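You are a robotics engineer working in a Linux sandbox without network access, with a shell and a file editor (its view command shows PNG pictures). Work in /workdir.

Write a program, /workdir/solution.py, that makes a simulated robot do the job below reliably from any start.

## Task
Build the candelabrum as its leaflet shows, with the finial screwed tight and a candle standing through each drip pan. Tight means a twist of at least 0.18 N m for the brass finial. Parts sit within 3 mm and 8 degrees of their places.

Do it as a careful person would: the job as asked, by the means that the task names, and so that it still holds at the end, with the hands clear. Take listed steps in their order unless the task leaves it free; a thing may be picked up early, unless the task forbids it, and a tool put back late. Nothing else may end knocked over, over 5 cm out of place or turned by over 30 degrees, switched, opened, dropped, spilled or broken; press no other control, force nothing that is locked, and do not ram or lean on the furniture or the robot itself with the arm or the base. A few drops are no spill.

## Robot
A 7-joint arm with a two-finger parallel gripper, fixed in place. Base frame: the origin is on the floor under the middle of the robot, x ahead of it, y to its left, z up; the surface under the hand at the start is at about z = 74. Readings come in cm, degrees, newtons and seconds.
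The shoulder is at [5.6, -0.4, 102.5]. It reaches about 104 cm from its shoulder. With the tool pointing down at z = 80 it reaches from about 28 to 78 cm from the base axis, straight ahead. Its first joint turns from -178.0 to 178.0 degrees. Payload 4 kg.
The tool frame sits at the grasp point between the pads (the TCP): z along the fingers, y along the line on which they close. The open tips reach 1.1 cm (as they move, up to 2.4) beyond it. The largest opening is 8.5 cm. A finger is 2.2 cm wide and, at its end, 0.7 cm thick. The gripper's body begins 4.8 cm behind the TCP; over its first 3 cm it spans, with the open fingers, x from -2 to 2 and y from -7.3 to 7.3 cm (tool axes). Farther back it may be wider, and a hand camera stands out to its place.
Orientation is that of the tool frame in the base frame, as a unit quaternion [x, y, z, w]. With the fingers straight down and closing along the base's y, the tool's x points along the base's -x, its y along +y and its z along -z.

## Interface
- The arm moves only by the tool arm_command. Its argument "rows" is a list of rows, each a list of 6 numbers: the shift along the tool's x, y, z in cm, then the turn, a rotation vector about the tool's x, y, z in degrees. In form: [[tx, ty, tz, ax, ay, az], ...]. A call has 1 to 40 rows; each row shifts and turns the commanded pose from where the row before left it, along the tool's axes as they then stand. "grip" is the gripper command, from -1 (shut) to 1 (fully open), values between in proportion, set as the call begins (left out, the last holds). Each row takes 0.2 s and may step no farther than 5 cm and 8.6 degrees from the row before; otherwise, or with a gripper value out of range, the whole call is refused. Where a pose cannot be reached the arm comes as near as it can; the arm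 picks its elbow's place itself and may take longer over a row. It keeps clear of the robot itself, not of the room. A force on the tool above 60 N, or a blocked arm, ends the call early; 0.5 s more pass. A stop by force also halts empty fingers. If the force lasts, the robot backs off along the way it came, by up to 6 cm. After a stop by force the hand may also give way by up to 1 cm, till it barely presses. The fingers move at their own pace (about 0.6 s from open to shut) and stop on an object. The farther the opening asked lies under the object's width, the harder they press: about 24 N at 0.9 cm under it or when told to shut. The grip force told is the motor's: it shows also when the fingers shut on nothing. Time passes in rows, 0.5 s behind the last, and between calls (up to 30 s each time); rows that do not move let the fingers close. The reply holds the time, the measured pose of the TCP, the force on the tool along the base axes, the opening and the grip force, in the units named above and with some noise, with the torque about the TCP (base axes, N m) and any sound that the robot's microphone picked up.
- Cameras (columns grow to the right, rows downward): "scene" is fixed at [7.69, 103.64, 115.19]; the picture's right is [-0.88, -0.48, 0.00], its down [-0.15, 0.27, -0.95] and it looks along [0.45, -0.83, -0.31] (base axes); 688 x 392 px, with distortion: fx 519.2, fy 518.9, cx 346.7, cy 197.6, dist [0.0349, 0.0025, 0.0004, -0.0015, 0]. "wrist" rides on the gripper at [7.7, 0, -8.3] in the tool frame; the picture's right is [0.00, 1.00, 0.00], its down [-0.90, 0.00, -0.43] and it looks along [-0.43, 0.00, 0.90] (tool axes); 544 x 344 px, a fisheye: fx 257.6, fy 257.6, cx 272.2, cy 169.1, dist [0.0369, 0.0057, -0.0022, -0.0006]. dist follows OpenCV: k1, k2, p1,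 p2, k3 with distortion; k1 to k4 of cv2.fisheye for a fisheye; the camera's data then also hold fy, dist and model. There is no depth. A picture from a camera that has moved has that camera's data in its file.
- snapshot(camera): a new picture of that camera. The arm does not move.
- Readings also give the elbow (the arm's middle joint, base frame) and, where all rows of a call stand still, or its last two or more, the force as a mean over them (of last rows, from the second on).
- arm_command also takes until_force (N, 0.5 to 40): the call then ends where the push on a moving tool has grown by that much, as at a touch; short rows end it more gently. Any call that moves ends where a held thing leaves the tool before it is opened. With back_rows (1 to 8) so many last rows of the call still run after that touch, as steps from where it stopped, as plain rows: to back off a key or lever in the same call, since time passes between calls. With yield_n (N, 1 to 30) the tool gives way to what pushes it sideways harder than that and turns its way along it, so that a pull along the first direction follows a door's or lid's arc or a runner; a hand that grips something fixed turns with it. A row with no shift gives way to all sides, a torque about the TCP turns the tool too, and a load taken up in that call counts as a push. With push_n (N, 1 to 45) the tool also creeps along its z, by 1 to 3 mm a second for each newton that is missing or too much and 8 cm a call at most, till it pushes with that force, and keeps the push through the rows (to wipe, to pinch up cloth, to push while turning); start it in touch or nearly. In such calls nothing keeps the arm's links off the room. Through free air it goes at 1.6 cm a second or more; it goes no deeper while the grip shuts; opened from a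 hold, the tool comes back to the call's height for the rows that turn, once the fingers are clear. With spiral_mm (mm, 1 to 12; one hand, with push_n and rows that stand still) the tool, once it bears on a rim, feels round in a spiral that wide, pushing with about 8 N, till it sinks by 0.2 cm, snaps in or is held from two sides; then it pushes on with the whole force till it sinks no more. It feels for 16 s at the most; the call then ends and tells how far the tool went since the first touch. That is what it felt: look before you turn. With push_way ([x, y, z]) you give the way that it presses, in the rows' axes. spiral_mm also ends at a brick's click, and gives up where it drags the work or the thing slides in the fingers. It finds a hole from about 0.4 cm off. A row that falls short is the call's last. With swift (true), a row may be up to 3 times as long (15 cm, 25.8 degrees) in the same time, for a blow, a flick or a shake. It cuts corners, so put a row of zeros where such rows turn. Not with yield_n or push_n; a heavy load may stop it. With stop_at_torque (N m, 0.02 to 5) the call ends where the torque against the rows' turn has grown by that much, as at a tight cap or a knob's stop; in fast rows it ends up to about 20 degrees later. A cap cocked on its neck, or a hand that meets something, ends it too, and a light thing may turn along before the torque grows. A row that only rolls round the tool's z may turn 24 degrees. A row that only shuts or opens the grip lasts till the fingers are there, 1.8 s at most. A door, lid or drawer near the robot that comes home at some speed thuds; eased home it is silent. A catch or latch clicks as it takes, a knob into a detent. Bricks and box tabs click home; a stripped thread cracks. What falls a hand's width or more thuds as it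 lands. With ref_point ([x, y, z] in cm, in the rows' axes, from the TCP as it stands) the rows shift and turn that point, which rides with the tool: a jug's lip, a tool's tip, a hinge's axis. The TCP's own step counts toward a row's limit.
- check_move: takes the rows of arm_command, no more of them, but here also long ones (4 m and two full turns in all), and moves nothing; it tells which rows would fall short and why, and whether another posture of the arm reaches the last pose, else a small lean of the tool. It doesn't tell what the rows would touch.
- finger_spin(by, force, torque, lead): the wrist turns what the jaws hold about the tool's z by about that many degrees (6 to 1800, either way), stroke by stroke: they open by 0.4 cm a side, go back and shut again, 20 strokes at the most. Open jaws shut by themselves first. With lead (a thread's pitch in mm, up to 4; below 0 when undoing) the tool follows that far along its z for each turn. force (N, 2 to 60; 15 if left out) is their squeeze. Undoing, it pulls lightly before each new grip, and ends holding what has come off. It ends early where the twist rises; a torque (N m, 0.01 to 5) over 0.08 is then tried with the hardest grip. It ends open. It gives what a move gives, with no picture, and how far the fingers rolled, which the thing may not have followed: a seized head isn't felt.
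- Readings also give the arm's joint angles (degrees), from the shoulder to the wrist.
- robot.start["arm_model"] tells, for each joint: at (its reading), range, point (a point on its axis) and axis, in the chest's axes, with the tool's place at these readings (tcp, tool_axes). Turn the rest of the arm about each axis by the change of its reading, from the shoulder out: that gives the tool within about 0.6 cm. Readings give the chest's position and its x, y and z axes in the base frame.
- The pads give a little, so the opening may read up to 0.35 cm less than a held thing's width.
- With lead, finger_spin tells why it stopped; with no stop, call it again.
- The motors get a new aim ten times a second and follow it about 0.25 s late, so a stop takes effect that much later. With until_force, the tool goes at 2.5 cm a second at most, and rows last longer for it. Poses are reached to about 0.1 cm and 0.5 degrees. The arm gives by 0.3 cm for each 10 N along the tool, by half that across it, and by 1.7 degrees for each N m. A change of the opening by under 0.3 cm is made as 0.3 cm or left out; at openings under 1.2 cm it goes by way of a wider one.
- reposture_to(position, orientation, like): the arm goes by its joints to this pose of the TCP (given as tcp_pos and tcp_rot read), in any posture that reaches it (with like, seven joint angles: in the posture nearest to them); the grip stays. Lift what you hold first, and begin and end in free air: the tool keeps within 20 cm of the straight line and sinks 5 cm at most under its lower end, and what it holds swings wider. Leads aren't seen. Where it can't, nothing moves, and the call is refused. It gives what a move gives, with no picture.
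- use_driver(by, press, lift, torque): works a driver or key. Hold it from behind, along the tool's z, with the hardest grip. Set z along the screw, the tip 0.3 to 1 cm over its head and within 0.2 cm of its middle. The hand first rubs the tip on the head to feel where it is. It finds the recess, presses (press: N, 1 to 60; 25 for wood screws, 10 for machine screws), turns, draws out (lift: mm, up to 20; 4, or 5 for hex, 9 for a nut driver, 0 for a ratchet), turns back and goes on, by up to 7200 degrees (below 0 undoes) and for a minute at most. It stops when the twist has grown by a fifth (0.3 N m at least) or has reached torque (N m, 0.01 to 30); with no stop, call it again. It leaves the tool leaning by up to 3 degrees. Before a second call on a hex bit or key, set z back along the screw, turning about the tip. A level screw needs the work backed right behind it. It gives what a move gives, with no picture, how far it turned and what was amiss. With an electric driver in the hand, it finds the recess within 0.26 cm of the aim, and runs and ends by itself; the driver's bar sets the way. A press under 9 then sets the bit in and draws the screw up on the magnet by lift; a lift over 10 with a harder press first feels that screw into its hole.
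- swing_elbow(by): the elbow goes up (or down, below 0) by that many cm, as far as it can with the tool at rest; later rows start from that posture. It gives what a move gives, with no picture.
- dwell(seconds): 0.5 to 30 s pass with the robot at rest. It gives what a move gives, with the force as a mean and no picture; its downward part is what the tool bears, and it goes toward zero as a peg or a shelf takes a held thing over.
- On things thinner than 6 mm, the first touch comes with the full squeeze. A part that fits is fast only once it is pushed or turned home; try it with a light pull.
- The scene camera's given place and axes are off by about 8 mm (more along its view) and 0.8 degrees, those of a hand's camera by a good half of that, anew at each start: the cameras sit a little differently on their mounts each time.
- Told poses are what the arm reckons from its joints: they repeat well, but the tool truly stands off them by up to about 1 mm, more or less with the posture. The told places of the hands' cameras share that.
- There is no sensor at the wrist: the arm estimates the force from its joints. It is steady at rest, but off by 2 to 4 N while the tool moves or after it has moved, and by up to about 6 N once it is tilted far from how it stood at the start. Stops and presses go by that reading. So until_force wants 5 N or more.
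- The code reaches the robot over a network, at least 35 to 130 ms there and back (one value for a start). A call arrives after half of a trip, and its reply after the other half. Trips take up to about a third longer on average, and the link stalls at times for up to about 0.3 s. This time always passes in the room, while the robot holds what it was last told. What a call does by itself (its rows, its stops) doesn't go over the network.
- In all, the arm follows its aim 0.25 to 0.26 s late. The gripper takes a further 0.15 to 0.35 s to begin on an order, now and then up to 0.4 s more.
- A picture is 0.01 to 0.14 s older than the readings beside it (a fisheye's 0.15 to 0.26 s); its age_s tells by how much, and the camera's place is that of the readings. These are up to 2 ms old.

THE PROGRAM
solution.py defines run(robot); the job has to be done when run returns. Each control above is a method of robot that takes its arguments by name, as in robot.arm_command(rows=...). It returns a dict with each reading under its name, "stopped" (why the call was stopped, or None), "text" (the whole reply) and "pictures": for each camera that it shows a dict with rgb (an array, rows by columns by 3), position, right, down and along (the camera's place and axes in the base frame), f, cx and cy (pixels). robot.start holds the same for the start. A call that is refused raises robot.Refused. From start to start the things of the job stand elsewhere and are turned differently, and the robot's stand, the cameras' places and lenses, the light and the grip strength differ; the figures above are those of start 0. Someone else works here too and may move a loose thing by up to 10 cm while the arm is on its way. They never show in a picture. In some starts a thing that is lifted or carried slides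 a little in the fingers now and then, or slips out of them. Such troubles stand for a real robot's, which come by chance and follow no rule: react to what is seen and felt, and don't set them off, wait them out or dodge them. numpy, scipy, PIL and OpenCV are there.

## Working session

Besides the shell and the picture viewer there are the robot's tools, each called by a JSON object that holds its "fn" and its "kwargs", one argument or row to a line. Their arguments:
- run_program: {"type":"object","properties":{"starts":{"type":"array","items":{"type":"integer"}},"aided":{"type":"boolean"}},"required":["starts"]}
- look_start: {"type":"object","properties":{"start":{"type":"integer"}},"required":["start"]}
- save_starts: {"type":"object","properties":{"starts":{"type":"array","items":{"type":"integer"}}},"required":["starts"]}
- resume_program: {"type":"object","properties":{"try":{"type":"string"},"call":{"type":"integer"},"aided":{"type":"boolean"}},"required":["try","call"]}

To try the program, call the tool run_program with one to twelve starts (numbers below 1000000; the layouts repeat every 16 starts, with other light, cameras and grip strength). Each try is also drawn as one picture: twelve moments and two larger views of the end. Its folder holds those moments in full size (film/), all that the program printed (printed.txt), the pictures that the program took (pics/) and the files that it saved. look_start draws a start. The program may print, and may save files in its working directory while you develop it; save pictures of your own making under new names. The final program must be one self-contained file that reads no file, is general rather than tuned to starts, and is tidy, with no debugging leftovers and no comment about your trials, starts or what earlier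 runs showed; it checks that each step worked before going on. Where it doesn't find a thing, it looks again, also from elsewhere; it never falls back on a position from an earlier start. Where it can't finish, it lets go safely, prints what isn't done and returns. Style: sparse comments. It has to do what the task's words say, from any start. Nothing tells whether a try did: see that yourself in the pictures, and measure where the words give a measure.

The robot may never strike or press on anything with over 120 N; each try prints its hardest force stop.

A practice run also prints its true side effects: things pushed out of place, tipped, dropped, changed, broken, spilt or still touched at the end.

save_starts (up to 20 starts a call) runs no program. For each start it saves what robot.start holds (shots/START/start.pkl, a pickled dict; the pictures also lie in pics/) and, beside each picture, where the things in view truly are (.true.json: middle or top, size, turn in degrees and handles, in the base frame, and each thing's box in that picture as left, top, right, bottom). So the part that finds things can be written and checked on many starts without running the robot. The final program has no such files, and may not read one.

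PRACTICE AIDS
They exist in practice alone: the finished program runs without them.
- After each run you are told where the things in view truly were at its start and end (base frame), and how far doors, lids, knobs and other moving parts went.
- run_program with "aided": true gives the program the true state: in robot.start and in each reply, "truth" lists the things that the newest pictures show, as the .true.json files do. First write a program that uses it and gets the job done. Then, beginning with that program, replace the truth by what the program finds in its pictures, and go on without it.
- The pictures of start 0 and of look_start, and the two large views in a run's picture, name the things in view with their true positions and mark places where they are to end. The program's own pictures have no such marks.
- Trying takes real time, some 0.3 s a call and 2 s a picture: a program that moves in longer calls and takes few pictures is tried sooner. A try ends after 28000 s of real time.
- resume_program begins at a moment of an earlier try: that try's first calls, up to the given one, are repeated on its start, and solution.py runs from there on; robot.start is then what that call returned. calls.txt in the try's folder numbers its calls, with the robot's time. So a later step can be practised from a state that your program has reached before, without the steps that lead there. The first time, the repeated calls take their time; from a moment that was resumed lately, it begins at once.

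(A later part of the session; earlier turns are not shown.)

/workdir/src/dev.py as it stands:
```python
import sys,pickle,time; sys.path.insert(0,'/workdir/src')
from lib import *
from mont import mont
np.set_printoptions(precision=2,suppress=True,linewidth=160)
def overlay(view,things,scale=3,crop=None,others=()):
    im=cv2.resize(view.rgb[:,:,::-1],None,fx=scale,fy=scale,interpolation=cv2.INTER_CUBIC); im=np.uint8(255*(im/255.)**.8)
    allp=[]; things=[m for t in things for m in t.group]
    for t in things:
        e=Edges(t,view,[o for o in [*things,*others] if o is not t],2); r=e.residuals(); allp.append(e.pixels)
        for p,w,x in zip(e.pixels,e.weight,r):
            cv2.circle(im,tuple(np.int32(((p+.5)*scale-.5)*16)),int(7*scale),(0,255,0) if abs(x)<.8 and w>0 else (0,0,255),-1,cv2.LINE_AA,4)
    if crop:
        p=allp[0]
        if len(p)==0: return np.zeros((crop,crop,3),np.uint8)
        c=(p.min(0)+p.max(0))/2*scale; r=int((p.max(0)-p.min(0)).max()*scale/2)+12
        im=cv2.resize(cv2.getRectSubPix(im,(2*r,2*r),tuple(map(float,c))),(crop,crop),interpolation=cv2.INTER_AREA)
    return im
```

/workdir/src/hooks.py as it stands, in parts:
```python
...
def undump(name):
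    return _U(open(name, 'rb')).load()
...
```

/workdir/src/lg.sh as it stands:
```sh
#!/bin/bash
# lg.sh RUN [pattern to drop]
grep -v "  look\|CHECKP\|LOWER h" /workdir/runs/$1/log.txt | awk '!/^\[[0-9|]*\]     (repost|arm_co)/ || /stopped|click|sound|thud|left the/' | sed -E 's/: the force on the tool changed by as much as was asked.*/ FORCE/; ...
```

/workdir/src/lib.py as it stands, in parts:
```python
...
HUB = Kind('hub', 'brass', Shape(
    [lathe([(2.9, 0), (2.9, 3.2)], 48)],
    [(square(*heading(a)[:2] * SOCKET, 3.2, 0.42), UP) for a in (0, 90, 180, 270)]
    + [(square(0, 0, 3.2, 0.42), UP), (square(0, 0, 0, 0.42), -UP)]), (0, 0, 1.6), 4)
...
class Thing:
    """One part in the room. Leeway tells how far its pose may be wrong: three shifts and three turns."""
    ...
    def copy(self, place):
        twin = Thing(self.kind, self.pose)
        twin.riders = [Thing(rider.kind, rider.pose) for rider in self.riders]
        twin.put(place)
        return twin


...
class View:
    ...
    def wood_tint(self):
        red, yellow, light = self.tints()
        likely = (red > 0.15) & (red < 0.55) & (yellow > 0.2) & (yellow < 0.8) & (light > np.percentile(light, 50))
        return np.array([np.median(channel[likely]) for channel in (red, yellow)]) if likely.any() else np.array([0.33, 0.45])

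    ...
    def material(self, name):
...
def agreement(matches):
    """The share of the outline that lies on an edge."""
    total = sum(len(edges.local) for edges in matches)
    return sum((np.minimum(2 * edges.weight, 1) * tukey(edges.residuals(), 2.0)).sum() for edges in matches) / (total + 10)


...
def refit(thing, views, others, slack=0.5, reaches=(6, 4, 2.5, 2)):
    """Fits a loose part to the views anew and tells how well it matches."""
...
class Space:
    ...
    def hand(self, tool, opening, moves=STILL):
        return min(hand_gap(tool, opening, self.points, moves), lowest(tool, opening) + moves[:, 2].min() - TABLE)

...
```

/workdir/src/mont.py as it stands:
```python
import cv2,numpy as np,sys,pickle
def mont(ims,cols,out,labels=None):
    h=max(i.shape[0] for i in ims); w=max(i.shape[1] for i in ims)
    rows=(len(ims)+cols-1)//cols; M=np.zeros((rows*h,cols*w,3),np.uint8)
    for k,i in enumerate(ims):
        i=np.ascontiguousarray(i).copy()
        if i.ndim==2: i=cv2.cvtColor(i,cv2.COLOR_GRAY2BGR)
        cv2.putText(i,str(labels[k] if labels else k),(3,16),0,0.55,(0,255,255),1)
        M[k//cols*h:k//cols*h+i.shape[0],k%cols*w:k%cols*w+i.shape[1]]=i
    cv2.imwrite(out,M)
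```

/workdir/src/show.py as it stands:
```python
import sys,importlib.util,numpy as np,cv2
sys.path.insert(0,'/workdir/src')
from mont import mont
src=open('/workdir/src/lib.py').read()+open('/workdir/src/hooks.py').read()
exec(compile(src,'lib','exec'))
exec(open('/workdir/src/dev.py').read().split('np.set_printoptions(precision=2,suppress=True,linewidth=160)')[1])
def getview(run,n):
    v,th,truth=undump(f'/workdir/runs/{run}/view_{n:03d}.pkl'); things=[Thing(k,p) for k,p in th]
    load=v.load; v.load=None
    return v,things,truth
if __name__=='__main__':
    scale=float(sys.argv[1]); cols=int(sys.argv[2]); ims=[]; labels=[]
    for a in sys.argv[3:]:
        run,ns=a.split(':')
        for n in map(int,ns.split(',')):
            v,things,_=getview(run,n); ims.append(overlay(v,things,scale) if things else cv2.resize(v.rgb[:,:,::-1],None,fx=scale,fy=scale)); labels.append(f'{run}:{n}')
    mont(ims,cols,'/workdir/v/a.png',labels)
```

View /workdir/v/a.png

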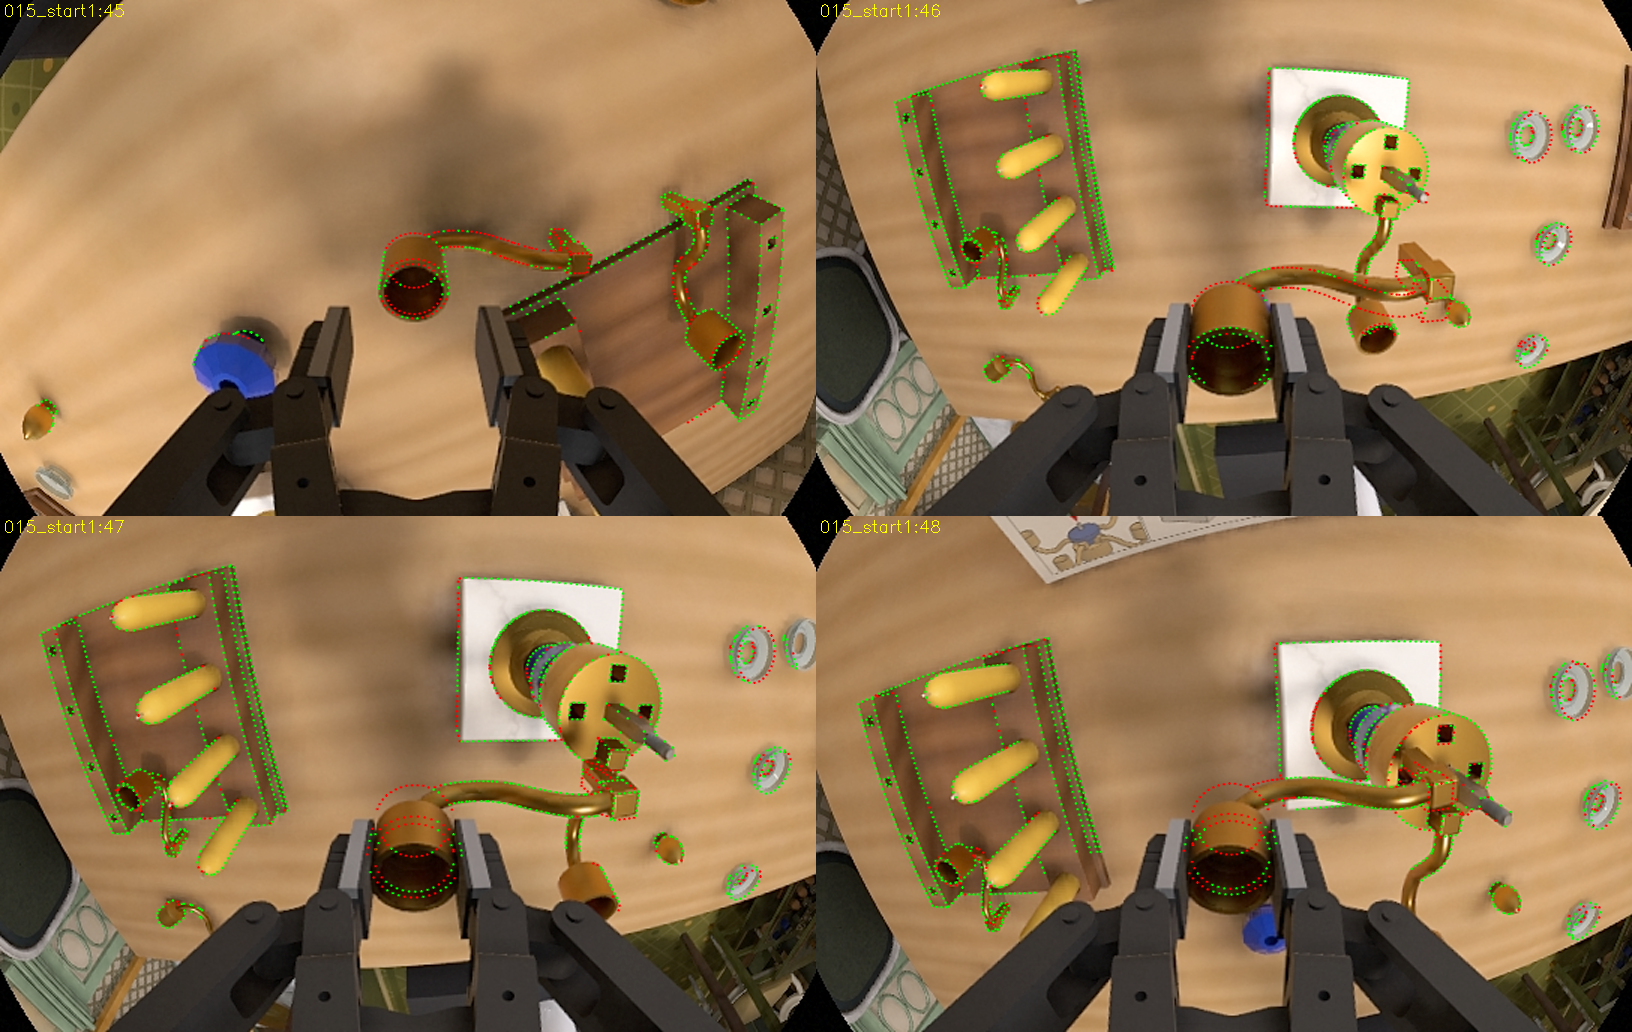

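```bash
cd /workdir/src; for s in 5 8 14; do echo == $s; W=200 ./lg.sh 015_start$s | grep "PLAN\|TORQUES\|TROUBLE\|SLID\|COAXED\|DONE\|NOT SEATED\|GONE\|INJECT\|lacking \[.\]*'\|REFUSED" | cut -c1-150 | awk '{k=$0; sub(/^\[[0-9|]*\] */,"",k); if(k!=p) print; p=k}' | tail -n +3; done
```

```text
== 5
[87|22] PLAN hub at [ 28.5 -61.94 75.6 ] tilt 0 cost 2.0 (pick lean 30 roll 0, o1.6, b5) -> GOAL
[120|31] PLAN SPARE arm at [ 54.36 -11.13 75.55] tilt 88 cost 2.9 (pick lean -3 roll 0, o1.6, b5) -> park [ 36.44 -35.56 74.61] tilt 85
[142|38] held q 0.51 SLID d [-0.23 -0.05 1.23] [ 4.2 6.51 -1.09] tilt 78.1 true 85 [-0.26 0.17 1.2 ]
[149|41] held q 0.42 SLID d [ 0.03 0.01 -0.03] [-1.25 7.56 0.37] tilt 82.4 true 83 [-0.38 0.05 1.43]
[196|50] PLAN arm at [71.71 2.49 78.69] tilt 4 cost 2.8 (pick lean 28 roll 3, o1.6, b5) -> GOAL
[229|54] PLAN arm at [ 42.31 -41.37 75.36] tilt 84 cost 2.8 (pick lean -24 roll -0, o1.6, b5) -> GOAL
[265|57] PLAN arm at [46.54 9. 75.53] tilt 85 cost 3.1 (pick lean -25 roll -0, o1.6, b5) -> GOAL
[299|61] PLAN arm at [43.3 -7.86 75.52] tilt 85 cost 5.3 (pick lean -5 roll -0, o1.6, b5) -> GOAL
[335|63] PLAN crown at [ 49.65 -50.76 76.6 ] tilt 0 cost 0.9 (pick lean -0 roll 0, o1.6, b5) -> GOAL
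[369|65] PLAN SPARE finial at [ 63.98 -72.19 75.4 ] tilt 92 cost 8.1 (pick lean 50 roll 2, o1.6, b5) -> park [ 43.08 -44.36 75.39] tilt 90
[404|66] PLAN finial at [ 42.28 -42.45 75.39] tilt 92 cost 4.0 (pick lean -42 roll 0, o1.6, b5) -> park [ 41.98 -42.45 74. ] tilt 0
[421|67] REFUSED reposture_to it found no way there; nothing moved
[421|67] TROUBLE there is no clear way to a pose []
[421|68] REFUSED reposture_to it found no way there; nothing moved
[421|68] TROUBLE there is no clear way to a pose []
[421|68] REFUSED reposture_to it found no way there; nothing moved
[421|70] TROUBLE no table in view []
[421|70] REFUSED reposture_to it found no way there; nothing moved
[421|71] TROUBLE there is no clear way to a pose []
[421|71] REFUSED reposture_to it found no way there; nothing moved
[421|71] TROUBLE there is no clear way to a pose []
[421|71] REFUSED reposture_to it found no way there; nothing moved
[421|73] TROUBLE no table in view []
[421|74] REFUSED reposture_to it found no way there; nothing moved
[421|74] TROUBLE there is no clear way to a pose []
[421|74] REFUSED reposture_to it found no way there; nothing moved
[421|75] TROUBLE there is no clear way to a pose []
[421|75] REFUSED reposture_to it found no way there; nothing moved
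[421|76] TROUBLE no table in view []
[421|77] REFUSED reposture_to it found no way there; nothing moved
[421|77] TROUBLE there is no clear way to a pose []
 if DEV['troubles'] > MAX_TROUBLES: raise SystemExit
== 8
[116|25] PLAN hub at [44.71 3.62 75.6 ] tilt 0 cost 2.0 (pick lean 30 roll -0, o1.6, b5) -> GOAL
[124|26] GONE [array([44.71, 3.62, 75.6 ])]
[124|26] TROUBLE something is no longer where it was [array([44.71, 3.62, 75.6 ])]
[135|30] PLAN hub at [44.74 3.61 75.6 ] tilt 0 cost 2.0 (pick lean 30 roll 0, o1.6, b5) -> GOAL
[142|31] GONE [array([44.74, 3.61, 75.6 ])]
[142|31] TROUBLE something is no longer where it was [array([44.74, 3.61, 75.6 ])]
[153|35] PLAN hub at [44.74 3.62 75.6 ] tilt 0 cost 2.0 (pick lean 30 roll 0, o1.6, b5) -> GOAL
[160|35] GONE [array([44.74, 3.62, 75.6 ])]
[160|35] TROUBLE something is no longer where it was [array([44.74, 3.62, 75.6 ])]
[171|38] PLAN hub at [44.73 3.59 75.6 ] tilt 0 cost 2.0 (pick lean 30 roll 0, o1.6, b5) -> GOAL
[178|38] GONE [array([44.73, 3.59, 75.6 ])]
[178|38] TROUBLE something is no longer where it was [array([44.73, 3.59, 75.6 ])]
[189|42] PLAN hub at [44.72 3.6 75.59] tilt 0 cost 2.0 (pick lean 30 roll 0, o1.6, b5) -> GOAL
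[196|42] GONE [array([44.72, 3.6 , 75.59])]
[196|42] TROUBLE something is no longer where it was [array([44.72, 3.6 , 75.59])]
[207|46] PLAN hub at [44.74 3.6 75.6 ] tilt 0 cost 2.0 (pick lean 30 roll 0, o1.6, b5) -> GOAL
[214|46] GONE [array([44.74, 3.6 , 75.6 ])]
[214|46] TROUBLE something is no longer where it was [array([44.74, 3.6 , 75.6 ])]
[225|50] PLAN hub at [44.74 3.61 75.6 ] tilt 0 cost 2.0 (pick lean 30 roll 0, o1.6, b5) -> GOAL
[232|50] GONE [array([44.74, 3.61, 75.6 ])]
[232|50] TROUBLE something is no longer where it was [array([44.74, 3.61, 75.6 ])]
[243|53] PLAN hub at [44.74 3.6 75.6 ] tilt 0 cost 2.0 (pick lean 30 roll 0, o1.6, b5) -> GOAL
[250|54] GONE [array([44.74, 3.6 , 75.6 ])]
[250|54] TROUBLE something is no longer where it was [array([44.74, 3.6 , 75.6 ])]
[261|58] PLAN hub at [44.73 3.6 75.6 ] tilt 0 cost 2.0 (pick lean 30 roll 0, o1.6, b5) -> GOAL
[298|64] PLAN arm at [54.08 35.9 78.72] tilt 4 cost 2.8 (pick lean 29 roll -4, o1.6, b5) -> GOAL
[332|69] PLAN arm at [66.36 41.38 78.7 ] tilt 5 cost 2.3 (pick lean 17 roll -3, o1.6, b5) -> GOAL
[366|74] PLAN arm at [45.58 35.13 75.51] tilt 85 cost 4.6 (pick lean -35 roll -0, o1.6, b5) -> GOAL
[403|80] PLAN SPARE candle at [53.05 29.67 81.22] tilt 0 cost 4.4 (pick lean 90 roll 0, o1.6, b5) -> park [40.28 -3.35 75.02] tilt 90
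[418|81] TROUBLE there is no place to put the candle down []
 if DEV['troubles'] > MAX_TROUBLES: raise SystemExit
== 14
[56|16] INJECT (array([ 0.15, -0.26, 0. ]), array([0., 0., 0.]))
[69|16] COAXED h 10.57
[77|19] PLAN hub at [ 58.69 -13.79 75.6 ] tilt 0 cost 1.9 (pick lean 30 roll 0, o1.6, b5) -> GOAL
[91|19] INJECT (array([-0.19, 0.23, 0. ]), array([0., 0., 0.]))
[108|30] PLAN arm at [59.35 24.52 77.86] tilt 5 cost 0.1 (pick lean 5 roll -5, o1.6, b5) -> GOAL
[123|31] INJECT (array([0., 0., 0.]), array([-1.02, -3.35, 0. ]))
[142|36] PLAN arm at [74.93 16.39 77.96] tilt 4 cost 0.1 (pick lean 11 roll -4, o1.6, b5) -> GOAL
[156|37] INJECT (array([ 0.19, -0.23, 0. ]), array([0., 0., 0.]))
[177|42] PLAN arm at [59.77 47.05 78.7 ] tilt 5 cost 0.8 (pick lean 11 roll 5, o1.6, b5) -> GOAL
[191|43] INJECT (array([0., 0., 0.]), array([-2.21, -2.72, 0. ]))
[205|44] COAXED h -0.13
[208|48] held q 0.53 SLID d [ 0.09 0.01 -0.16] [-0.51 -4.09 -0.96] tilt 3.2 true 4 [ 0.02 0.05 -0.05]
[212|52] PLAN arm at [53.69 51.04 76.24] tilt 85 cost 4.2 (pick lean 21 roll 15, o1.6, b5) -> GOAL
[226|52] INJECT (array([-0.29, -0.09, 0. ]), array([0., 0., 0.]))
[260|54] PLAN crown at [46.04 4.81 76.59] tilt 0 cost 0.9 (pick lean 0 roll 0, o1.6, b5) -> GOAL
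[276|55] INJECT (array([ 0.02, -0.3 , 0. ]), array([0., 0., 0.]))
[286|55] COAXED h 0.04
[293|56] PLAN finial at [ 60.03 -24.1 75.39] tilt 90 cost 3.8 (pick lean -40 roll 0, o1.6, b5) -> park [ 61.71 -19.64 74. ] tilt 0
[309|56] REFUSED reposture_to it found no way there; nothing moved
[328|57] PLAN finial at [ 61.76 -19.68 76.1 ] tilt 0 cost 0.6 (pick lean 0 roll 0, o1.6, b5) -> GOAL
[343|57] INJECT (array([-0.06, -0.29, 0. ]), array([0., 0., 0.]))
[354|60] held q 0.54 SLID d [-0.07 0.02 -0.05] [-0.05 4.91 -0.18] tilt 4.9 
[365|61] COAXED h 0.59
[406|63] TORQUES [0.05 0.09 0.15 0.25 0.18 0.18 0.24 0.17]
[406|65] PLAN drip pan at [65.8 -4.02 75.19] tilt 0 cost 1.1 (pick lean 0 roll 0, o1.6, b5) -> GOAL
[422|66] INJECT (array([-0.29, 0.06, 0. ]), array([0., 0., 0.]))
[447|68] COAXED h -0.19
[454|70] PLAN drip pan at [73.33 5.84 75.2 ] tilt 0 cost 2.5 (pick lean 40 roll 0, o1.6, b5) -> GOAL
[470|71] INJECT (array([-0.27, -0.13, 0. ]), array([0., 0., 0.]))
[495|73] COAXED h -0.19
[502|75] PLAN drip pan at [56.73 -4.6 75.2 ] tilt 0 cost 2.0 (pick lean -20 roll 0, o1.6, b5) -> GOAL
[518|76] INJECT (array([-0.01, -0.3 , 0. ]), array([0., 0., 0.]))
[532|81] held q 0.59 SLID d [ 0. -0. -0.02] [ 0.44 -8.52 0.44] tilt 7.8 true 7 [0.03 0.06 0.06]
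[534|81] TROUBLE the drip pan has slid in the fingers []
[550|83] PLAN drip pan at [ 81.01 -21.78 75.2 ] tilt 0 cost 1.2 (pick lean 20 roll 0, o1.6, b5) -> GOAL
[565|83] INJECT (array([0.28, 0.12, 0. ]), array([0., 0., 0.]))
[583|86] PLAN candle at [69.46 35.9 81.2 ] tilt 1 cost 0.3 (pick lean 11 roll -0, o1.6, b5) -> GOAL
[597|87] INJECT (array([-0.18, -0.24, 0. ]), array([0., 0., 0.]))
[601|87] held q 0.63 SLID d [-0.02 0.03 -0.1 ] [ 0.26 -1.55 -0.03] tilt 3.3 true 3 [-0.05 0.1 0.02]
[616|89] PLAN candle at [63.69 37.58 81.2 ] tilt 0 cost 0.2 (pick lean 10 roll 0, o1.6, b5) -> GOAL
[630|89] INJECT (array([-0.03, -0.3 , 0. ]), array([0., 0., 0.]))
[649|92] PLAN candle at [57.93 39.27 81.22] tilt 0 cost 0.4 (pick lean 20 roll 0, o1.6, b5) -> GOAL
[663|92] INJECT (array([-0.24, 0.18, 0. ]), array([0., 0., 0.]))
[682|95] PLAN candle at [52.19 41. 81.2 ] tilt 0 cost 0.0 (pick lean 0 roll 0, o1.6, b5) -> GOAL
[697|95] INJECT (array([-0.3 , -0.01, 0. ]), array([0., 0., 0.]))
[711|97] COAXED h 1.94
[713|97] COAXED h 1.90
[721|100] held q 0.55 SLID d [-0.63 -0.02 1.11] [0.35 6.13 0.34] tilt 4.2 true 3 [-0.55 0.15 1.11]
[728|101] COAXED h 0.90
[746|108] NOT SEATED drip pan
[746|114] NOT SEATED candle
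[746|114] TROUBLE the finished piece does not look right [array([50.86, 12.42, 90.97]), array([50.91, 12.42, 89.53])]
[757|116] NOT SEATED drip pan
[855|141] REFUSED reposture_to it found no way there; nothing moved
[983|158] GONE [array([ 64.32, -52.59, 79.62])]
[1016|167] TROUBLE the drip pan was not found []
[1047|169] GONE [array([ 50.5 , -40.03, 75.03])]
[1059|175] GONE [array([ 58.37, -51.96, 80.17])]
[1105|184] GONE [array([ 51.71, -37.82, 75.03])]
[1116|187] GONE [array([ 70.56, -52.39, 78.15])]
[1148|197] REFUSED reposture_to it found no way there; nothing moved
[1204|205] GONE [array([ 70.6 , -52.37, 77.92])]
[1247|211] GONE [array([36.3 , 60.93, 98.45])]
[1259|219] TROUBLE there is no way to grasp the drip pan []
 if DEV['troubles'] > MAX_TROUBLES: raise SystemExit
```

```bash
cd /workdir/src; grep -E "^\[(40[4-9]|41[0-9]|42[01])\|" ../runs/015_start5/log.txt | grep -v "CHECKP\|mean force\|look" | sed -E 's/: the force on the tool changed by as much as was asked.*/ FORCE/; s/  +/ /g; s/M \[[^]]*\]//' | cut -c1-190 | head -22; grep -h -B2 -A3 REFUSED ../runs/015_start14/log.txt | grep -v "CHECKP\|mean force\|look" | sed -E 's/  +/ /g; s/M \[[^]]*\]//;s/F \[[^]]*\]//' | cut -c1-150; cat p35_find.py | sed -n 1,400p
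```

```text
[404|66] PLAN finial at [ 42.28 -42.45 75.39] tilt 92 cost 4.0 (pick lean -42 roll 0, o1.6, b5) -> park [ 41.98 -42.45 74. ] tilt 0
[405|66] arm_co {'rows': 7} t674 [ 41.82 -42.45 98.13] F [-0.1 0. 0. ]  o 5.65 g 0.1 
[406|67] repost {} t677 [ 41.22 -41.24 99.62] F [ 0.3 0.8 -1.6]  o 5.65 g 0.0 [-78. 23. -17. 100. -34. 40. 25.]
[407|67] repost {} t681 [ 40.7 -40.05 100.01] F [ 0.5 -0.5 -1.4]  o 5.65 g 0.1 [-84. 15. -31. 121. -67. 7. -32.]
[408|67] repost {} t685 [ 40.11 -38.86 98.35] F [ 1.5 -0.8 -2.3]  o 5.65 g 0.0 [-76. 18. -42. 121. -96. -25. -94.]
[412|67] arm_co {'rows': 8} t690 [ 40.01 -39.02 80.51] F [-0.2 1.2 -1. ]  o 4.33 g 0.1 
[413|67] arm_co {'rows': 1} t690 [ 40. -39.14 80.51] F [ 0.3 0.8 -0.7]  o 4.33 g 0.0 
[416|67] arm_co {'rows': 2} t692 [ 40.25 -39.82 79.35] F [ 0.4 -0.3 -0.4]  o 4.33 g 0.1 
[417|67] arm_co {'rows': 9, 'until_force': 9} t695 [ 41.85 -41.77 76.61] F [ 0.3 -0.8 0.8]  o 4.33 g 0.1 
[420|67] arm_co {'rows': 3} t699 [ 41.79 -41.76 79.26] F [ 0.9 -0.1 -1.1]  o 2.75 g 43.3 
[420|67] PICKED moved [ 0.09 -0. -0.09] open 2.75
[420|67] PUT finial [ 41.98 -42.45 74. ] lean 50
[421|67] arm_co {'rows': 8} t701 [ 41.7 -41.71 98.56] F [-0.2 -0.2 -1.1]  o 2.75 g 43.8 
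[421|67] REFUSED reposture_to it found no way there; nothing moved
[421|67] REFUSED reposture_to it found no way there; nothing moved
[421|67] REFUSED reposture_to it found no way there; nothing moved
[421|67] REFUSED reposture_to it found no way there; nothing moved
[421|67] TROUBLE there is no clear way to a pose []
[421|67] STOCK lacking []
[421|68] PUT finial [ 41.98 -42.45 74. ] lean 50
[421|68] REFUSED reposture_to it found no way there; nothing moved
[421|68] REFUSED reposture_to it found no way there; nothing moved
[308|56] arm_co {'rows': 8} t521 [ 59.11 -23.94 98.66]   o 2.76 g 22.4 
[309|56] repost {} t525 [ 59.73 -22.27 99.34]   o 2.76 g 22.8 [ -5. 19. 23. 115. -76. 8. -47.]
[309|56] REFUSED reposture_to it found no way there; nothing moved
[309|56] REFUSED reposture_to it found no way there; nothing moved
[310|56] repost {} t528 [ 60.12 -21.08 99.18]   o 2.76 g 22.6 [-20. 20. 5. 105. -21. 21. -69.]
[311|56] repost {} t532 [ 60.46 -19.92 99.28]   o 2.76 g 23.2 [-22. 22. -12. 100. 34. 32. -91.]
[312|56] repost {} t536 [ 60.75 -18.64 98.6 ]   o 2.76 g 22.6 [ -26. 26. -31. 113. 92. 44. -117.]
--
[855|141] repost {} t1609 [ 23.94 40.27 106.75]   o 3.29 g 0.1 [ 78. 5. 1. 103. 19. 54. -69.]
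[855|141] REFUSED reposture_to it found no way there; nothing moved
[855|141] REFUSED reposture_to it found no way there; nothing moved
[855|141] REFUSED reposture_to it found no way there; nothing moved
[856|141] repost {} t1612 [ 17.52 33.15 106.61]   o 3.29 g 0.1 [ 89. 0. -7. 110. 32. 68. -110.]
[856|141] REFUSED reposture_to it found no way there; nothing moved
[857|141] repost {} t1616 [ 19.76 33.53 106.18]   o 3.29 g 0.0 [ 79. 0. -0. 106. 16. 65. -54.]
[858|141] repost {} t1620 [ 21.96 33.85 105.7 ]   o 3.29 g 0.1 [ 70. 1. 6. 105. -0. 62. 1.]
--
[873|142] repost {} t1651 [ 37.5 45.35 106.42]   o 3.29 g 0.0 [ 72. 18. 2. 92. 36. 53. -107.]
[875|143] REFUSED reposture_to it found no way there; nothing moved
[875|144] REFUSED reposture_to it found no way there; nothing moved
[875|144] REFUSED reposture_to it found no way there; nothing moved
[876|144] repost {} t1658 [ 28.29 42.56 106.46]   o 3.29 g 0.0 [ 55. -1. -4. 122. -23. 14. -54.]
[877|144] repost {} t1661 [ 20.43 40.77 109.97]   o 3.29 g 0.1 [ 82. -11. -4. 137. -80. -23. -2.]
[877|144] REFUSED reposture_to it found no way there; nothing moved
[878|144] repost {} t1664 [ 22.08 42.6 107.82]   o 3.29 g 0.1 [ 57. -5. -3. 124. -40. 22. -1.]
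[879|144] repost {} t1667 [ 23.86 44.52 105.7 ]   o 3.29 g 0.0 [67. 15. -2. 88. 1. 64. -1.]
--
[1148|197] repost {} t2163 [ 46.37 17.88 106.7 ]   o 3.29 g 0.1 [ 32. 5. -3. 102. 19. 55. -69.]
[1148|197] REFUSED reposture_to it found no way there; nothing moved
[1148|197] REFUSED reposture_to it found no way there; nothing moved
[1148|197] REFUSED reposture_to it found no way there; nothing moved
[1149|197] repost {} t2166 [ 28.84 26.81 106.58]   o 3.29 g 0.1 [ 62. 1. -13. 110. 32. 68. -109.]
[1149|197] REFUSED reposture_to it found no way there; nothing moved
[1150|197] repost {} t2170 [ 25.93 30.65 106.16]   o 3.29 g 0.1 [ 58. 1. -11. 105. 16. 65. -54.]
[1151|197] repost {} t2174 [ 22.3 34. 105.74]   o 3.29 g 0.1 [ 53. 2. -11. 104. 0. 62. 0.]


# ---------------------------------------------------------------- finding parts

class Bench:
    """The table top as the views show it: its outline, its bare places and whatever stands on it besides the parts."""

    def __init__(self, views, middle):
        steps = np.arange(-80, 80.5, 1.0)
        self.cells = np.stack(np.meshgrid(middle[0] + steps, middle[1] + steps, [TABLE], indexing='ij'), -1)[:, :, 0]
        self.views = views
        wood, seen, _ = self.votes(self.cells, [])
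        solid = ndimage.binary_opening(wood > 0.6 * seen + 0.1, iterations=3)
        labels, count = ndimage.label(solid)
        if not count:
            raise Trouble('no table in view')
        top = labels == np.argmax(np.bincount(labels[solid]))
        self.outline = cv2.boxPoints(cv2.minAreaRect(np.float32(self.cells[top][:, :2])))
        self.clutter, self.explained = np.zeros((0, 3)), []

    @classmethod
    def unknown(cls):
        bench = cls.__new__(cls)
        bench.clutter = np.array([[0.0, 0.0, 0.0]])
        return bench

    def inside(self, points, margin=0.0):
        corner, sides = self.outline[1], self.outline[[0, 2]] - self.outline[1]
        along = (points[..., :2] - corner) @ unit(sides).T
        return ((along > margin) & (along < np.linalg.norm(sides, axis=1) - margin)).all(-1)

    def votes(self, points, things):
        """In how many views there is bare table behind each point, in how many it shows at all, and in how many paper."""
        total = np.zeros(points.shape[:-1] + (3,), np.float32)
        for view in self.views:
            seen = ~view.cover([None], 5) & ~view.cover(things, 3)
            pixels = view.project(points)
            steep = unit(points - view.eye)[..., 2] < -0.3
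            wood, paper = (cv2.blur(view.material(name), (3, 3)) for name in ('wood', 'marble'))
            layers = np.dstack([wood, np.ones_like(wood), np.minimum(2 * paper, 1 - wood)]) * seen[..., None]
            total += sample(layers, pixels) * (view.lens.covers(pixels) & steep)[..., None]
        return np.moveaxis(total, -1, 0)

    def survey_clutter(self, things):
        """Takes for clutter whatever neither these things nor those given before explain."""
        self.explained += [Thing(member.kind, member.pose) for thing in things for member in thing.group]
        wood, seen, paper = self.votes(self.cells, self.explained)
        taken = (wood < np.maximum(0.6 * (seen - paper), 0.5)) & (seen > 0.9) & self.inside(self.cells, 2)
        taken = ndimage.binary_fill_holes(ndimage.binary_closing(ndimage.binary_opening(taken), np.ones((5, 5))))
        levels = np.arange(0, 29.0)
        wood, seen, _ = self.votes(self.cells[taken][:, None] + levels[:, None] * UP, [])
        filled = ndimage.uniform_filter1d(wood, 3, axis=1) < np.maximum(0.4 * seen, 0.8)
        carved = np.zeros(taken.shape)
        carved[taken] = np.cumprod(filled | (levels < 3), axis=1).sum(1)
        self.heights = ndimage.maximum_filter(carved, 7) * taken
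        labels, count = ndimage.label(taken)
        for area in (labels == k + 1 for k in range(count)):
            self.heights[area] = np.minimum(self.heights[area], np.percentile(carved[area], 75) + 1)
            if area.sum() > 300 and np.median(carved[area]) > 20:
                self.heights[area] = np.minimum(self.heights[area], self.leaning_board(self.cells[area]))
        layers = self.heights[..., None] > levels
        i, j, k = np.nonzero(layers & ~ndimage.binary_erosion(layers, border_value=0))
        self.clutter = self.cells[i, j] + (k[:, None] + 1) * UP

    def leaning_board(self, cells):
        """The heights over a footprint if the views agree that a printed board leans back from its near edge."""
        ahead = unit(cells.mean(0) * [1, 1, 0])
        best = (0.0, np.full(len(cells), np.inf))
        ways = [heading(bearing(ahead) + a) for a in np.arange(-60, 60.5, 1)]
        back = max(ways, key=lambda way: (cells @ way < np.percentile(cells @ way, 1) + 1.5).sum())
        foot = np.percentile(cells @ back, 1) - 0.5
        middle = np.median(cells[cells @ back < foot + 2.5], axis=0)
        middle += back * (foot - middle @ back)
        across, up = (grid.reshape(-1, 1) for grid in np.meshgrid(np.arange(-14, 14, 0.7), np.arange(2, 16, 0.7)))
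        greys = []
        for view in self.views:
            light = cv2.GaussianBlur(view.tints()[2], (0, 0), 2.0)
            greys.append(np.where(view.cover([None], 8), np.nan, light - cv2.GaussianBlur(light, (0, 0), 10)).astype(np.float32))
        for lean, offset in itertools.product(np.arange(0, 50, 3), np.arange(-1.5, 1.1, 0.5)):
            slope = back * np.sin(np.radians(lean)) + UP * np.cos(np.radians(lean))
            points = middle + offset * back + across * np.cross(UP, back) + up * slope
            pixels = [view.project(points) for view in self.views]
            shades = np.array([np.where(view.lens.covers(at), sample(grey, at), np.nan) for view, grey, at in zip(self.views, greys, pixels)])
            counts, shades = np.isfinite(shades).sum(0), np.nan_to_num(shades)
            match = (shades.sum(0) ** 2 - (shades ** 2).sum(0)).sum() / (((counts - 1) * (shades ** 2).sum(0)).sum() + 1)
            if match > max(best[0], 0.7):
                best = (match, (cells @ back - foot - offset + 1.5) / np.tan(np.radians(max(lean - 3, 1))))
        return best[1]


class Evidence:
    """How much places in space look like a material over several views, leaving out what known things explain."""

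    def __init__(self, views, material, known):
        alike = ('brass', 'wax', 'marble') if material in ('brass', 'wax') else (material, 'marble')
        masked = [member for thing in known for member in thing.group if member.kind.material in alike]
        self.views, self.maps = views, []
        for view in views:
            seen = (~view.cover([None], 5) & ~view.cover(masked, 2)).astype(np.float32)
            sharp = cv2.dilate(view.material(material) * seen, cv2.getStructuringElement(cv2.MORPH_CROSS, (3, 3)))
            soft = np.exp(-cv2.distanceTransform(np.uint8(sharp < 0.6), cv2.DIST_L2, 3) / 7) * seen
            self.maps.append(cv2.GaussianBlur(np.dstack([sharp * seen, seen, np.maximum(soft, sharp * seen)]), (0, 0), 0.8))

    def best_views(self, point, count):
        merit = []
        for view, both in zip(self.views, self.maps):
            pixels = view.project(point + np.vstack([np.eye(3), -np.eye(3)]) * 2)
            merit.append((sample(both, pixels)[:, 1] * view.lens.covers(pixels)).mean() / np.linalg.norm(point - view.eye) ** 2)
        return [k for k in np.argsort(merit)[::-1][:count] if merit[k] > 0.15 * max(merit)]

    def __call__(self, points, chosen=None, soft=False):
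        total = np.zeros(points.shape[:-1] + (3,), np.float32)
        for k in range(len(self.views)) if chosen is None else chosen:
            pixels = self.views[k].project(points)
            total += sample(self.maps[k], pixels) * self.views[k].lens.covers(pixels)[..., None]
        return (total[..., 2 * soft] + 0.08) / (total[..., 1] + 0.25)

    def peaks(self, bench, middle, reach, heights, blur):
        steps = np.arange(-reach, reach + 0.5, 1.0)
        grid = np.stack(np.meshgrid(middle[0] + steps, middle[1] + steps, TABLE + np.array(heights), indexing='ij'), -1)
        values = ndimage.gaussian_filter(self(grid) ** 2, (blur, blur, min(blur, 0.7)), mode='nearest')
        top = (values == ndimage.maximum_filter(values, (5, 5, 9))) & (values > 0.12)
        top &= (np.linalg.norm(grid[..., :2] - middle[:2], axis=-1) <= reach) & bench.inside(grid, -2)
        return grid[top][np.argsort(-values[top])]


TIDY, FALLEN, PERCHED = range(3)
SLOT = TABLE + 1.2


def attitudes(kind, disorder):
    """The ways in which a part may be turned."""
    if kind is ARM:
        resting = [(turn(z=yaw) @ turn(x=roll))[:3, :3] for roll in (0, 84, -84) for yaw in range(0, 360, 6)]
        return np.r_[resting, Rotation.random(3000, random_state=0).as_matrix()]
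    tilts = range(0, 181, 15) if disorder == PERCHED else kind.rests if disorder or kind is FINIAL else [0]
    upright = np.arange(0, 360 / kind.fold, 7.5) if kind.fold and kind is not HUB else [0]
    return np.array([(turn(z=yaw) @ turn(y=tilt))[:3, :3] for tilt in tilts
                     for yaw in (upright if tilt in (0, 180) else np.arange(0, 360, 15))])


def guesses(kind, evidence, anchor, disorder):
    """Poses near the anchor whose points look most like the part's material."""
    rng = np.random.default_rng(0)
    chosen = evidence.best_views(anchor, 5)
    probes, hull = kind.probes - kind.anchor, kind.hull - kind.anchor
    free = kind is ARM or disorder == PERCHED
    floor = SLOT if kind is CANDLE and not disorder else TABLE

    def judge(axes, places, count, soft):
        resting = floor - (axes[:, 2] @ hull.T).min(1)
        places[:, 2] = np.clip(places[:, 2], resting, resting + (30 if disorder == PERCHED else 2.0 * free))
        return evidence(places[:, None] + probes[:count] @ axes.transpose(0, 2, 1), chosen, soft).mean(1)

    axes = attitudes(kind, disorder)
    places = np.tile(anchor, (len(axes), 1))
    order = np.argsort(-judge(axes, places, 24, True))[:80 if free else 24]
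    axes, places = axes[order], places[order]
    for size in (1.0, 0.8, 0.6, 0.5, 0.4, 0.3, 0.2, 0.15):
        tries = 160 // len(axes) + 14
        spins = rng.normal(size=(len(axes), tries, 3)) * size * np.radians([12, 12, 12] if free else [0, 0, 8])
        steps = rng.normal(size=(len(axes), tries, 3)) * size * (1.5 if kind in FIXTURES else 0.6)
        spins[:, 0] = steps[:, 0] = 0
        new_axes = Rotation.from_rotvec(spins.reshape(-1, 3)).as_matrix() @ np.repeat(axes, tries, 0)
        new_places = np.repeat(places, tries, 0) + steps.reshape(-1, 3)
        scores = judge(new_axes, new_places, 32 if size > 0.5 else 64, size > 0.35).reshape(-1, tries)
        best = scores.argmax(1) + tries * np.arange(len(axes))
        best = best[np.argsort(-scores.ravel()[best])[:max(len(best) * 3 // 4, min(len(best), 6))]]
        axes, places, scores = new_axes[best], new_places[best], scores.ravel()[best]
    kept = []
    for frame, place, score in zip(axes, places, scores):
        guess = pose(place - frame @ kind.anchor, frame)
        if score > max(0.3, 0.8 * scores[0]) and all(unlike(kind, guess, other) for other in kept):
            kept.append(guess)
    if kind is RACK:
        kept = [spun(guess, (0, 0, yaw), apply(guess, kind.anchor)) for guess in kept[:1] for yaw in (0, 90, 180, 270)]
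    elif disorder and kind is not ARM:
        kept = kept[:2] + [spun(guess, 180 * guess[:3, 1], apply(guess, kind.anchor)) for guess in kept[:2]]
    return kept[:4], [evidence.views[k] for k in chosen]


def unlike(kind, A, B):
    return angle_between(A[:3, 2], B[:3, 2]) > 20 or kind is ARM and gap(A, B)[1] > 20


def loosen(thing, slack=1.0):
    """Sets a part down as it must be resting, and gives it the leeway that is left."""
    kind = thing.kind
    if not kind.fold and 20 < thing.tilt < 160:
        thing.pose = pose(thing.pose[:3, 3], axes_from(thing.pose[:3, 2], -UP))
    if kind is CANDLE and thing.tilt < 15 and abs(thing.bottom - SLOT) < 0.6:
        thing.put(raised(thing.pose, SLOT - thing.pose[2, 3]))
        return thing.allow([slack, slack, 0.05, 1.5, 1.5, 1])
    axes = settled(kind, thing.pose)[:3, :3]
    askew = angle_between(axes[2], thing.pose[2, :3]) if kind is ARM else angle_between(axes[:, 2], thing.pose[:3, 2])
    if kind not in FIXTURES and (askew > (4 if kind is ARM else 8) or thing.bottom > TABLE + 0.4):
        return thing.allow(np.repeat([slack, 10 * slack], 3))
    level = abs(axes[2, 2]) > 0.99
    if level or kind is ARM:
        thing.put(pose(thing.centre - axes @ kind.anchor, axes))
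    thing.put(raised(thing.pose, TABLE - thing.bottom))
    tipping = 0.1 if level else 1.0 if kind is ARM else 4.0
    return thing.allow([slack, slack, 0.015 if level else 0.04, tipping, tipping, 10 * slack])


def turn_hub(hub, views):
    """Turns a hub about its axis till its sockets lie on the darkest spots."""
    yaws = np.arange(-45, 45, 3)
    spots = np.array([[heading(yaw + a) * SOCKET + 3.2 * UP for a in (0, 90, 180, 270)] for yaw in yaws])
    points = apply(hub.pose, spots.reshape(-1, 3))
    light = np.zeros(len(points))
    for view in views:
        pixels = view.project(points)
        seen = view.lens.covers(pixels) & ~view.hidden(points + 0.1 * hub.pose[:3, 2], [hub])
        if seen.sum() > 20:
            shade = sample(view.tints()[2], pixels)
            light += np.where(seen, shade - np.median(shade[seen]), 0)
    light = light.reshape(-1, 4).sum(1)
    if light.min() < light[yaws == 0][0] - 1.0:
        hub.pose = hub.pose @ turn(z=yaws[np.argmin(light)])


def refit(thing, views, others, slack=0.5, reaches=(6, 4, 2.5, 2)):
    """Fits a loose part to the views anew and tells how well it matches."""
    fit([loosen(thing, slack)], views, others, reaches)
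    if thing.kind is HUB:
        turn_hub(thing, views)
        fit([loosen(thing, slack)], views, others, (2.5, 2))
    thing.quality = quality(thing)
    return thing.quality


def quality(thing):
    """How well a fitted part matches the pictures in outline and in colour, from 0 to 1."""
    if not thing.matches:
        return 0.0
    contrast = np.concatenate([edges.contrast[edges.rim] for edges in thing.matches])
    return agreement(thing.matches) * float(ramp(np.clip(contrast, 0, 0.5).sum() / (len(contrast) + 5), 0.0, 0.25)) ** 0.5


def overlaps(thing, others):
    return any(other.kind not in FIXTURES and np.linalg.norm(other.centre - thing.centre) < 1.8
               for owner in others for other in owner.group)


def find(like, views, known, bench, middle, reach, count=1, disorder=TIDY):
    """The best matches for a part like the given one within reach of a place, the best first."""
    kind = like.kind
    evidence = Evidence(views, kind.material, known)
    heights = {BASE: [2.5], RACK: [1.0], PAN: [1.2], CANDLE: [1, 2] if disorder else [6, 7, 8, 9]}.get(kind, range(1, 8))
    blur = {BASE: 4.0, RACK: 6.0, PAN: 1.6, HUB: 1.5}.get(kind, 0.8)
    found = []
    for anchor in evidence.peaks(bench, middle, reach, range(1, 26) if disorder == PERCHED else heights, blur)[:2 * count + 3]:
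        poses, near = guesses(kind, evidence, anchor, disorder)
        if like.riders:
            poses = [min((place @ turn(z=a) for a in range(0, 360, 90)), key=lambda T: gap(T, like.pose)[1]) for place in poses]
        things = [like.copy(place) for place in poses]
        for thing in things:
            refit(thing, near, known, 1.0, (9, 6, 4, 2.5) if kind in FIXTURES else (4, 2.5))
        found += sorted(things, key=lambda thing: -thing.quality)[:1]
    kept = []
    for thing in sorted(found, key=lambda thing: -thing.quality):
        if kind in FIXTURES or not overlaps(thing, [*known, *kept]):
            kept.append(thing)
    return kept


def calibrate(lens, base, views, others):
    """Corrects the hand camera's told place by how the base looks from several sides."""
    start, results = base.pose, []
    for depth in (0, -1.5, 1.5):
        lens.error = shift(z=depth)
        base.put(start)
        results.append((fit([loosen(base)], views, others, (12, 9, 6, 4, 2.5, 2), lens)[0], lens.error, base.pose))
    match, lens.error, place = max(results, key=lambda result: result[0])
    base.put(place)
    lens.masks.clear()
    return match
```

```bash
cd /workdir/src; grep -E "^\[(11[6-9]|12[0-4]|26[1-9])\|" ../runs/015_start8/log.txt | grep "look\|GONE"; cat > /tmp/b1.py <<'E'
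import sys; sys.path.insert(0,'/workdir/src')
from show import *
job,extra=undump('/workdir/runs/015_start5/state_420.pkl')
print(job.hand.joints, job.arm.limits.T)
E
python /tmp/b1.py; tail -3 ../runs/015_start5/calls.txt | cut -c1-300
```

```text
[116|23]   look 31
[124|25]   look 32
[124|26]   GONE [array([44.71,  3.62, 75.6 ])]
[261|54]   look 63
[268|58]   look 64
[ -75.3   53.   -40.5  126.4  -36.5  -47.  -138.9] [[-175. -126. -175.    2. -175. -117. -175.]
 [ 175.  126.  175.  145.  175.  117.  175.]]
419 697.6 s arm_command
420 698.8 s arm_command
421 701.3 s arm_command
```

```bash
cd /workdir/src; cat > /tmp/b2.py <<'E'
import sys; sys.path.insert(0,'/workdir/src')
from show import *
ims=[]
for n in (32,63,64):
    v,th,truth=getview('015_start8',n)
    hub=[t for t in th if t.kind is HUB]
    if not hub: hub=[Thing(HUB,hp)]; th+=hub
    hub=hub[0]; hp=hub.pose
    tw=hub.copy(hub.pose); q=refit(tw,[v],[t for t in th if t is not hub],0.3,(3,2))
    print(n,q,agreement(tw.matches),[(len(e.local),e.whole) for e in tw.matches], np.linalg.norm(v.eye-hub.centre), v.wood, v.wood_tint())
    ims+= [overlay(v,th,1.3), cv2.resize(cv2.cvtColor(np.uint8(255*v.material('brass')),cv2.COLOR_GRAY2BGR),None,fx=1.3,fy=1.3)] if n!=63 else []
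mont(ims,2,'/workdir/v/a.png',['']*4)
E
sed -i 's/for n in (32,63,64)/for n in (63,32,64)/' /tmp/b2.py; python /tmp/b2.py
```

```text
63 0.7714364363356297 0.7714364363356297 [(86, np.int64(86))] 35.7804850281827 [0.27 0.4 ] [0.26 0.39]
32 0.14480299645037242 0.6645126298822136 [(88, np.int64(88))] 34.2905168382353 [0.27 0.4 ] [0.26 0.38]
64 0.39762767272161365 0.6688793989233914 [(88, np.int64(88))] 34.32408173958463 [0.27 0.4 ] [0.26 0.38]
```

View /workdir/v/a.png

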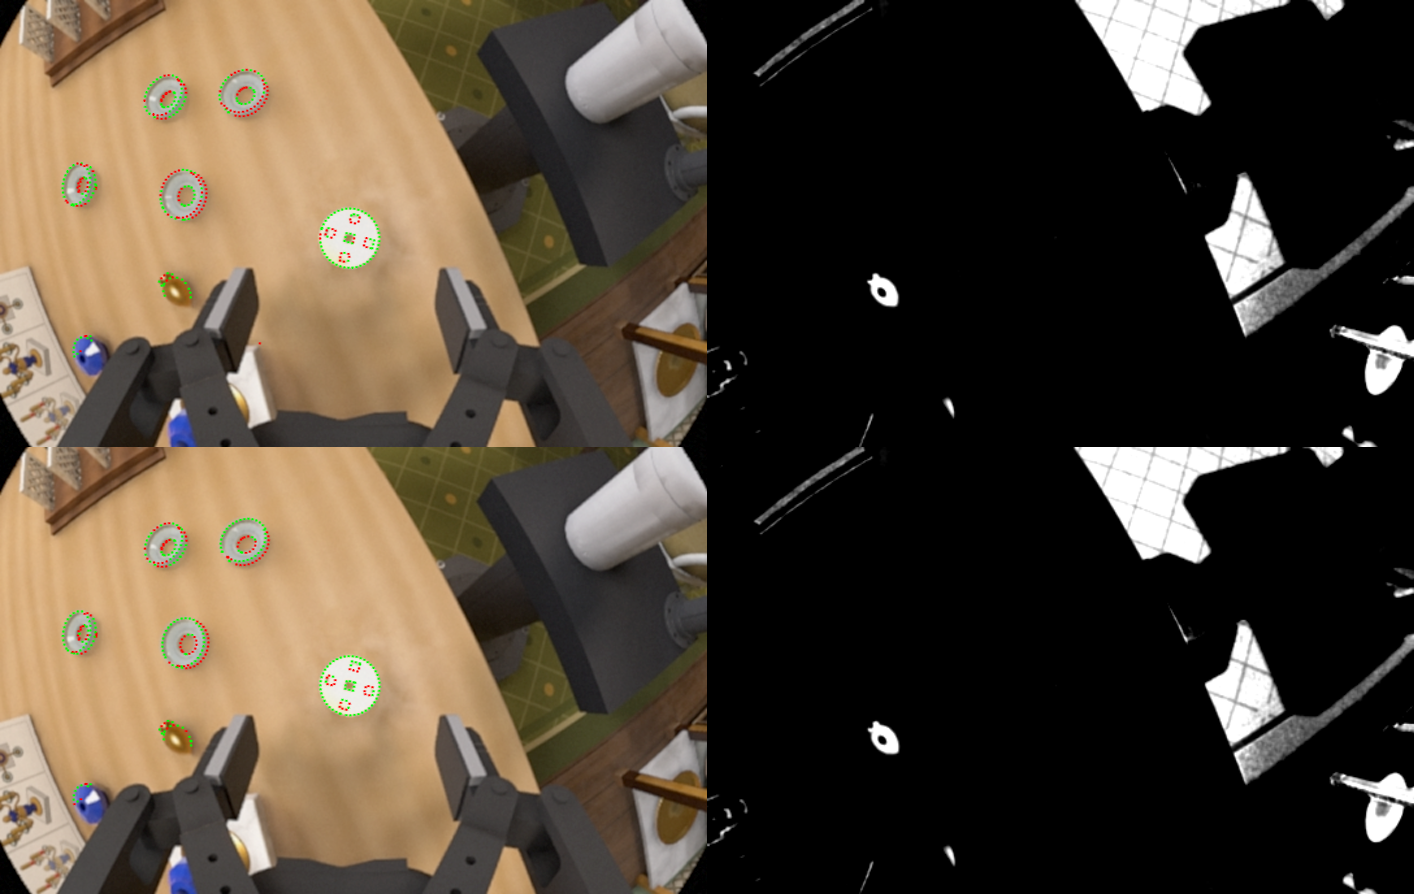

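```bash
cd /workdir/src; ls ../runs/015_start8/state_4*; grep -E "^\[(41[0-9])\|" ../runs/015_start8/log.txt | grep -v "CHECKP\|mean force" | sed -E 's/: the force on the tool changed by as much as was asked.*/ FORCE/; s/  +/ /g; s/M \[[^]]*\]//' | cut -c1-150 | head -12; grep -n "  look" ../runs/015_start8/log.txt | tail -3;  grep "  look" ../runs/015_start1/log.txt | grep "^\[\(29[0-9]\|30[0-3]\)";  grep "  look" ../runs/015_start2/log.txt | grep "^\[\(27[0-9]\)"
```

```text
../runs/015_start8/state_403.pkl
../runs/015_start8/state_418.pkl
[410|80] arm_co {'rows': 9} t789 [46.71 31.32 80.51] F [ 0.9 0.4 -2.3]  o 3.72 g 0.0 
[411|80] arm_co {'rows': 1} t790 [46.71 31.32 80.54] F [ 1.6 0.7 -2.3]  o 3.72 g 0.1 
[413|80] look 89
[414|81] arm_co {'rows': 2} t792 [47.85 31.04 80.48] F [-0.3 0.7 -2.4]  o 3.72 g 0.0 
[415|81] arm_co {'rows': 9, 'until_force': 9} t794 [51.3 30.14 80.55] F [ 0.2 1.2 -2.1]  o 3.72 g 0.1 
[418|81] arm_co {'rows': 5} t798 [51.28 30.12 84.62] F [ 1.7 0.2 -3.4]  o 2.04 g 43.3 
[418|81] PICKED moved [ 0.02 -0. 0.02] open 2.04
[418|81] TROUBLE there is no place to put the candle down []
[418|81] STOCK lacking []
[418|82] TROUBLE there is no place to put the candle down []
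[418|82] Traceback (most recent call last):
421:[403|76]   look 87
430:[409|80]   look 88
433:[413|80]   look 89
[292|58]   look 55
[295|60]   look 56
[299|60]   look 57
[303|60]   look 58
[270|35]   look 51
[274|35]   look 52
[278|35]   look 53
```

```bash
cd /workdir/src; python show.py 1.2 3 015_start8:88,89 015_start1:57,58 015_start2:52,53 && echo ok
```

```text
ok
```

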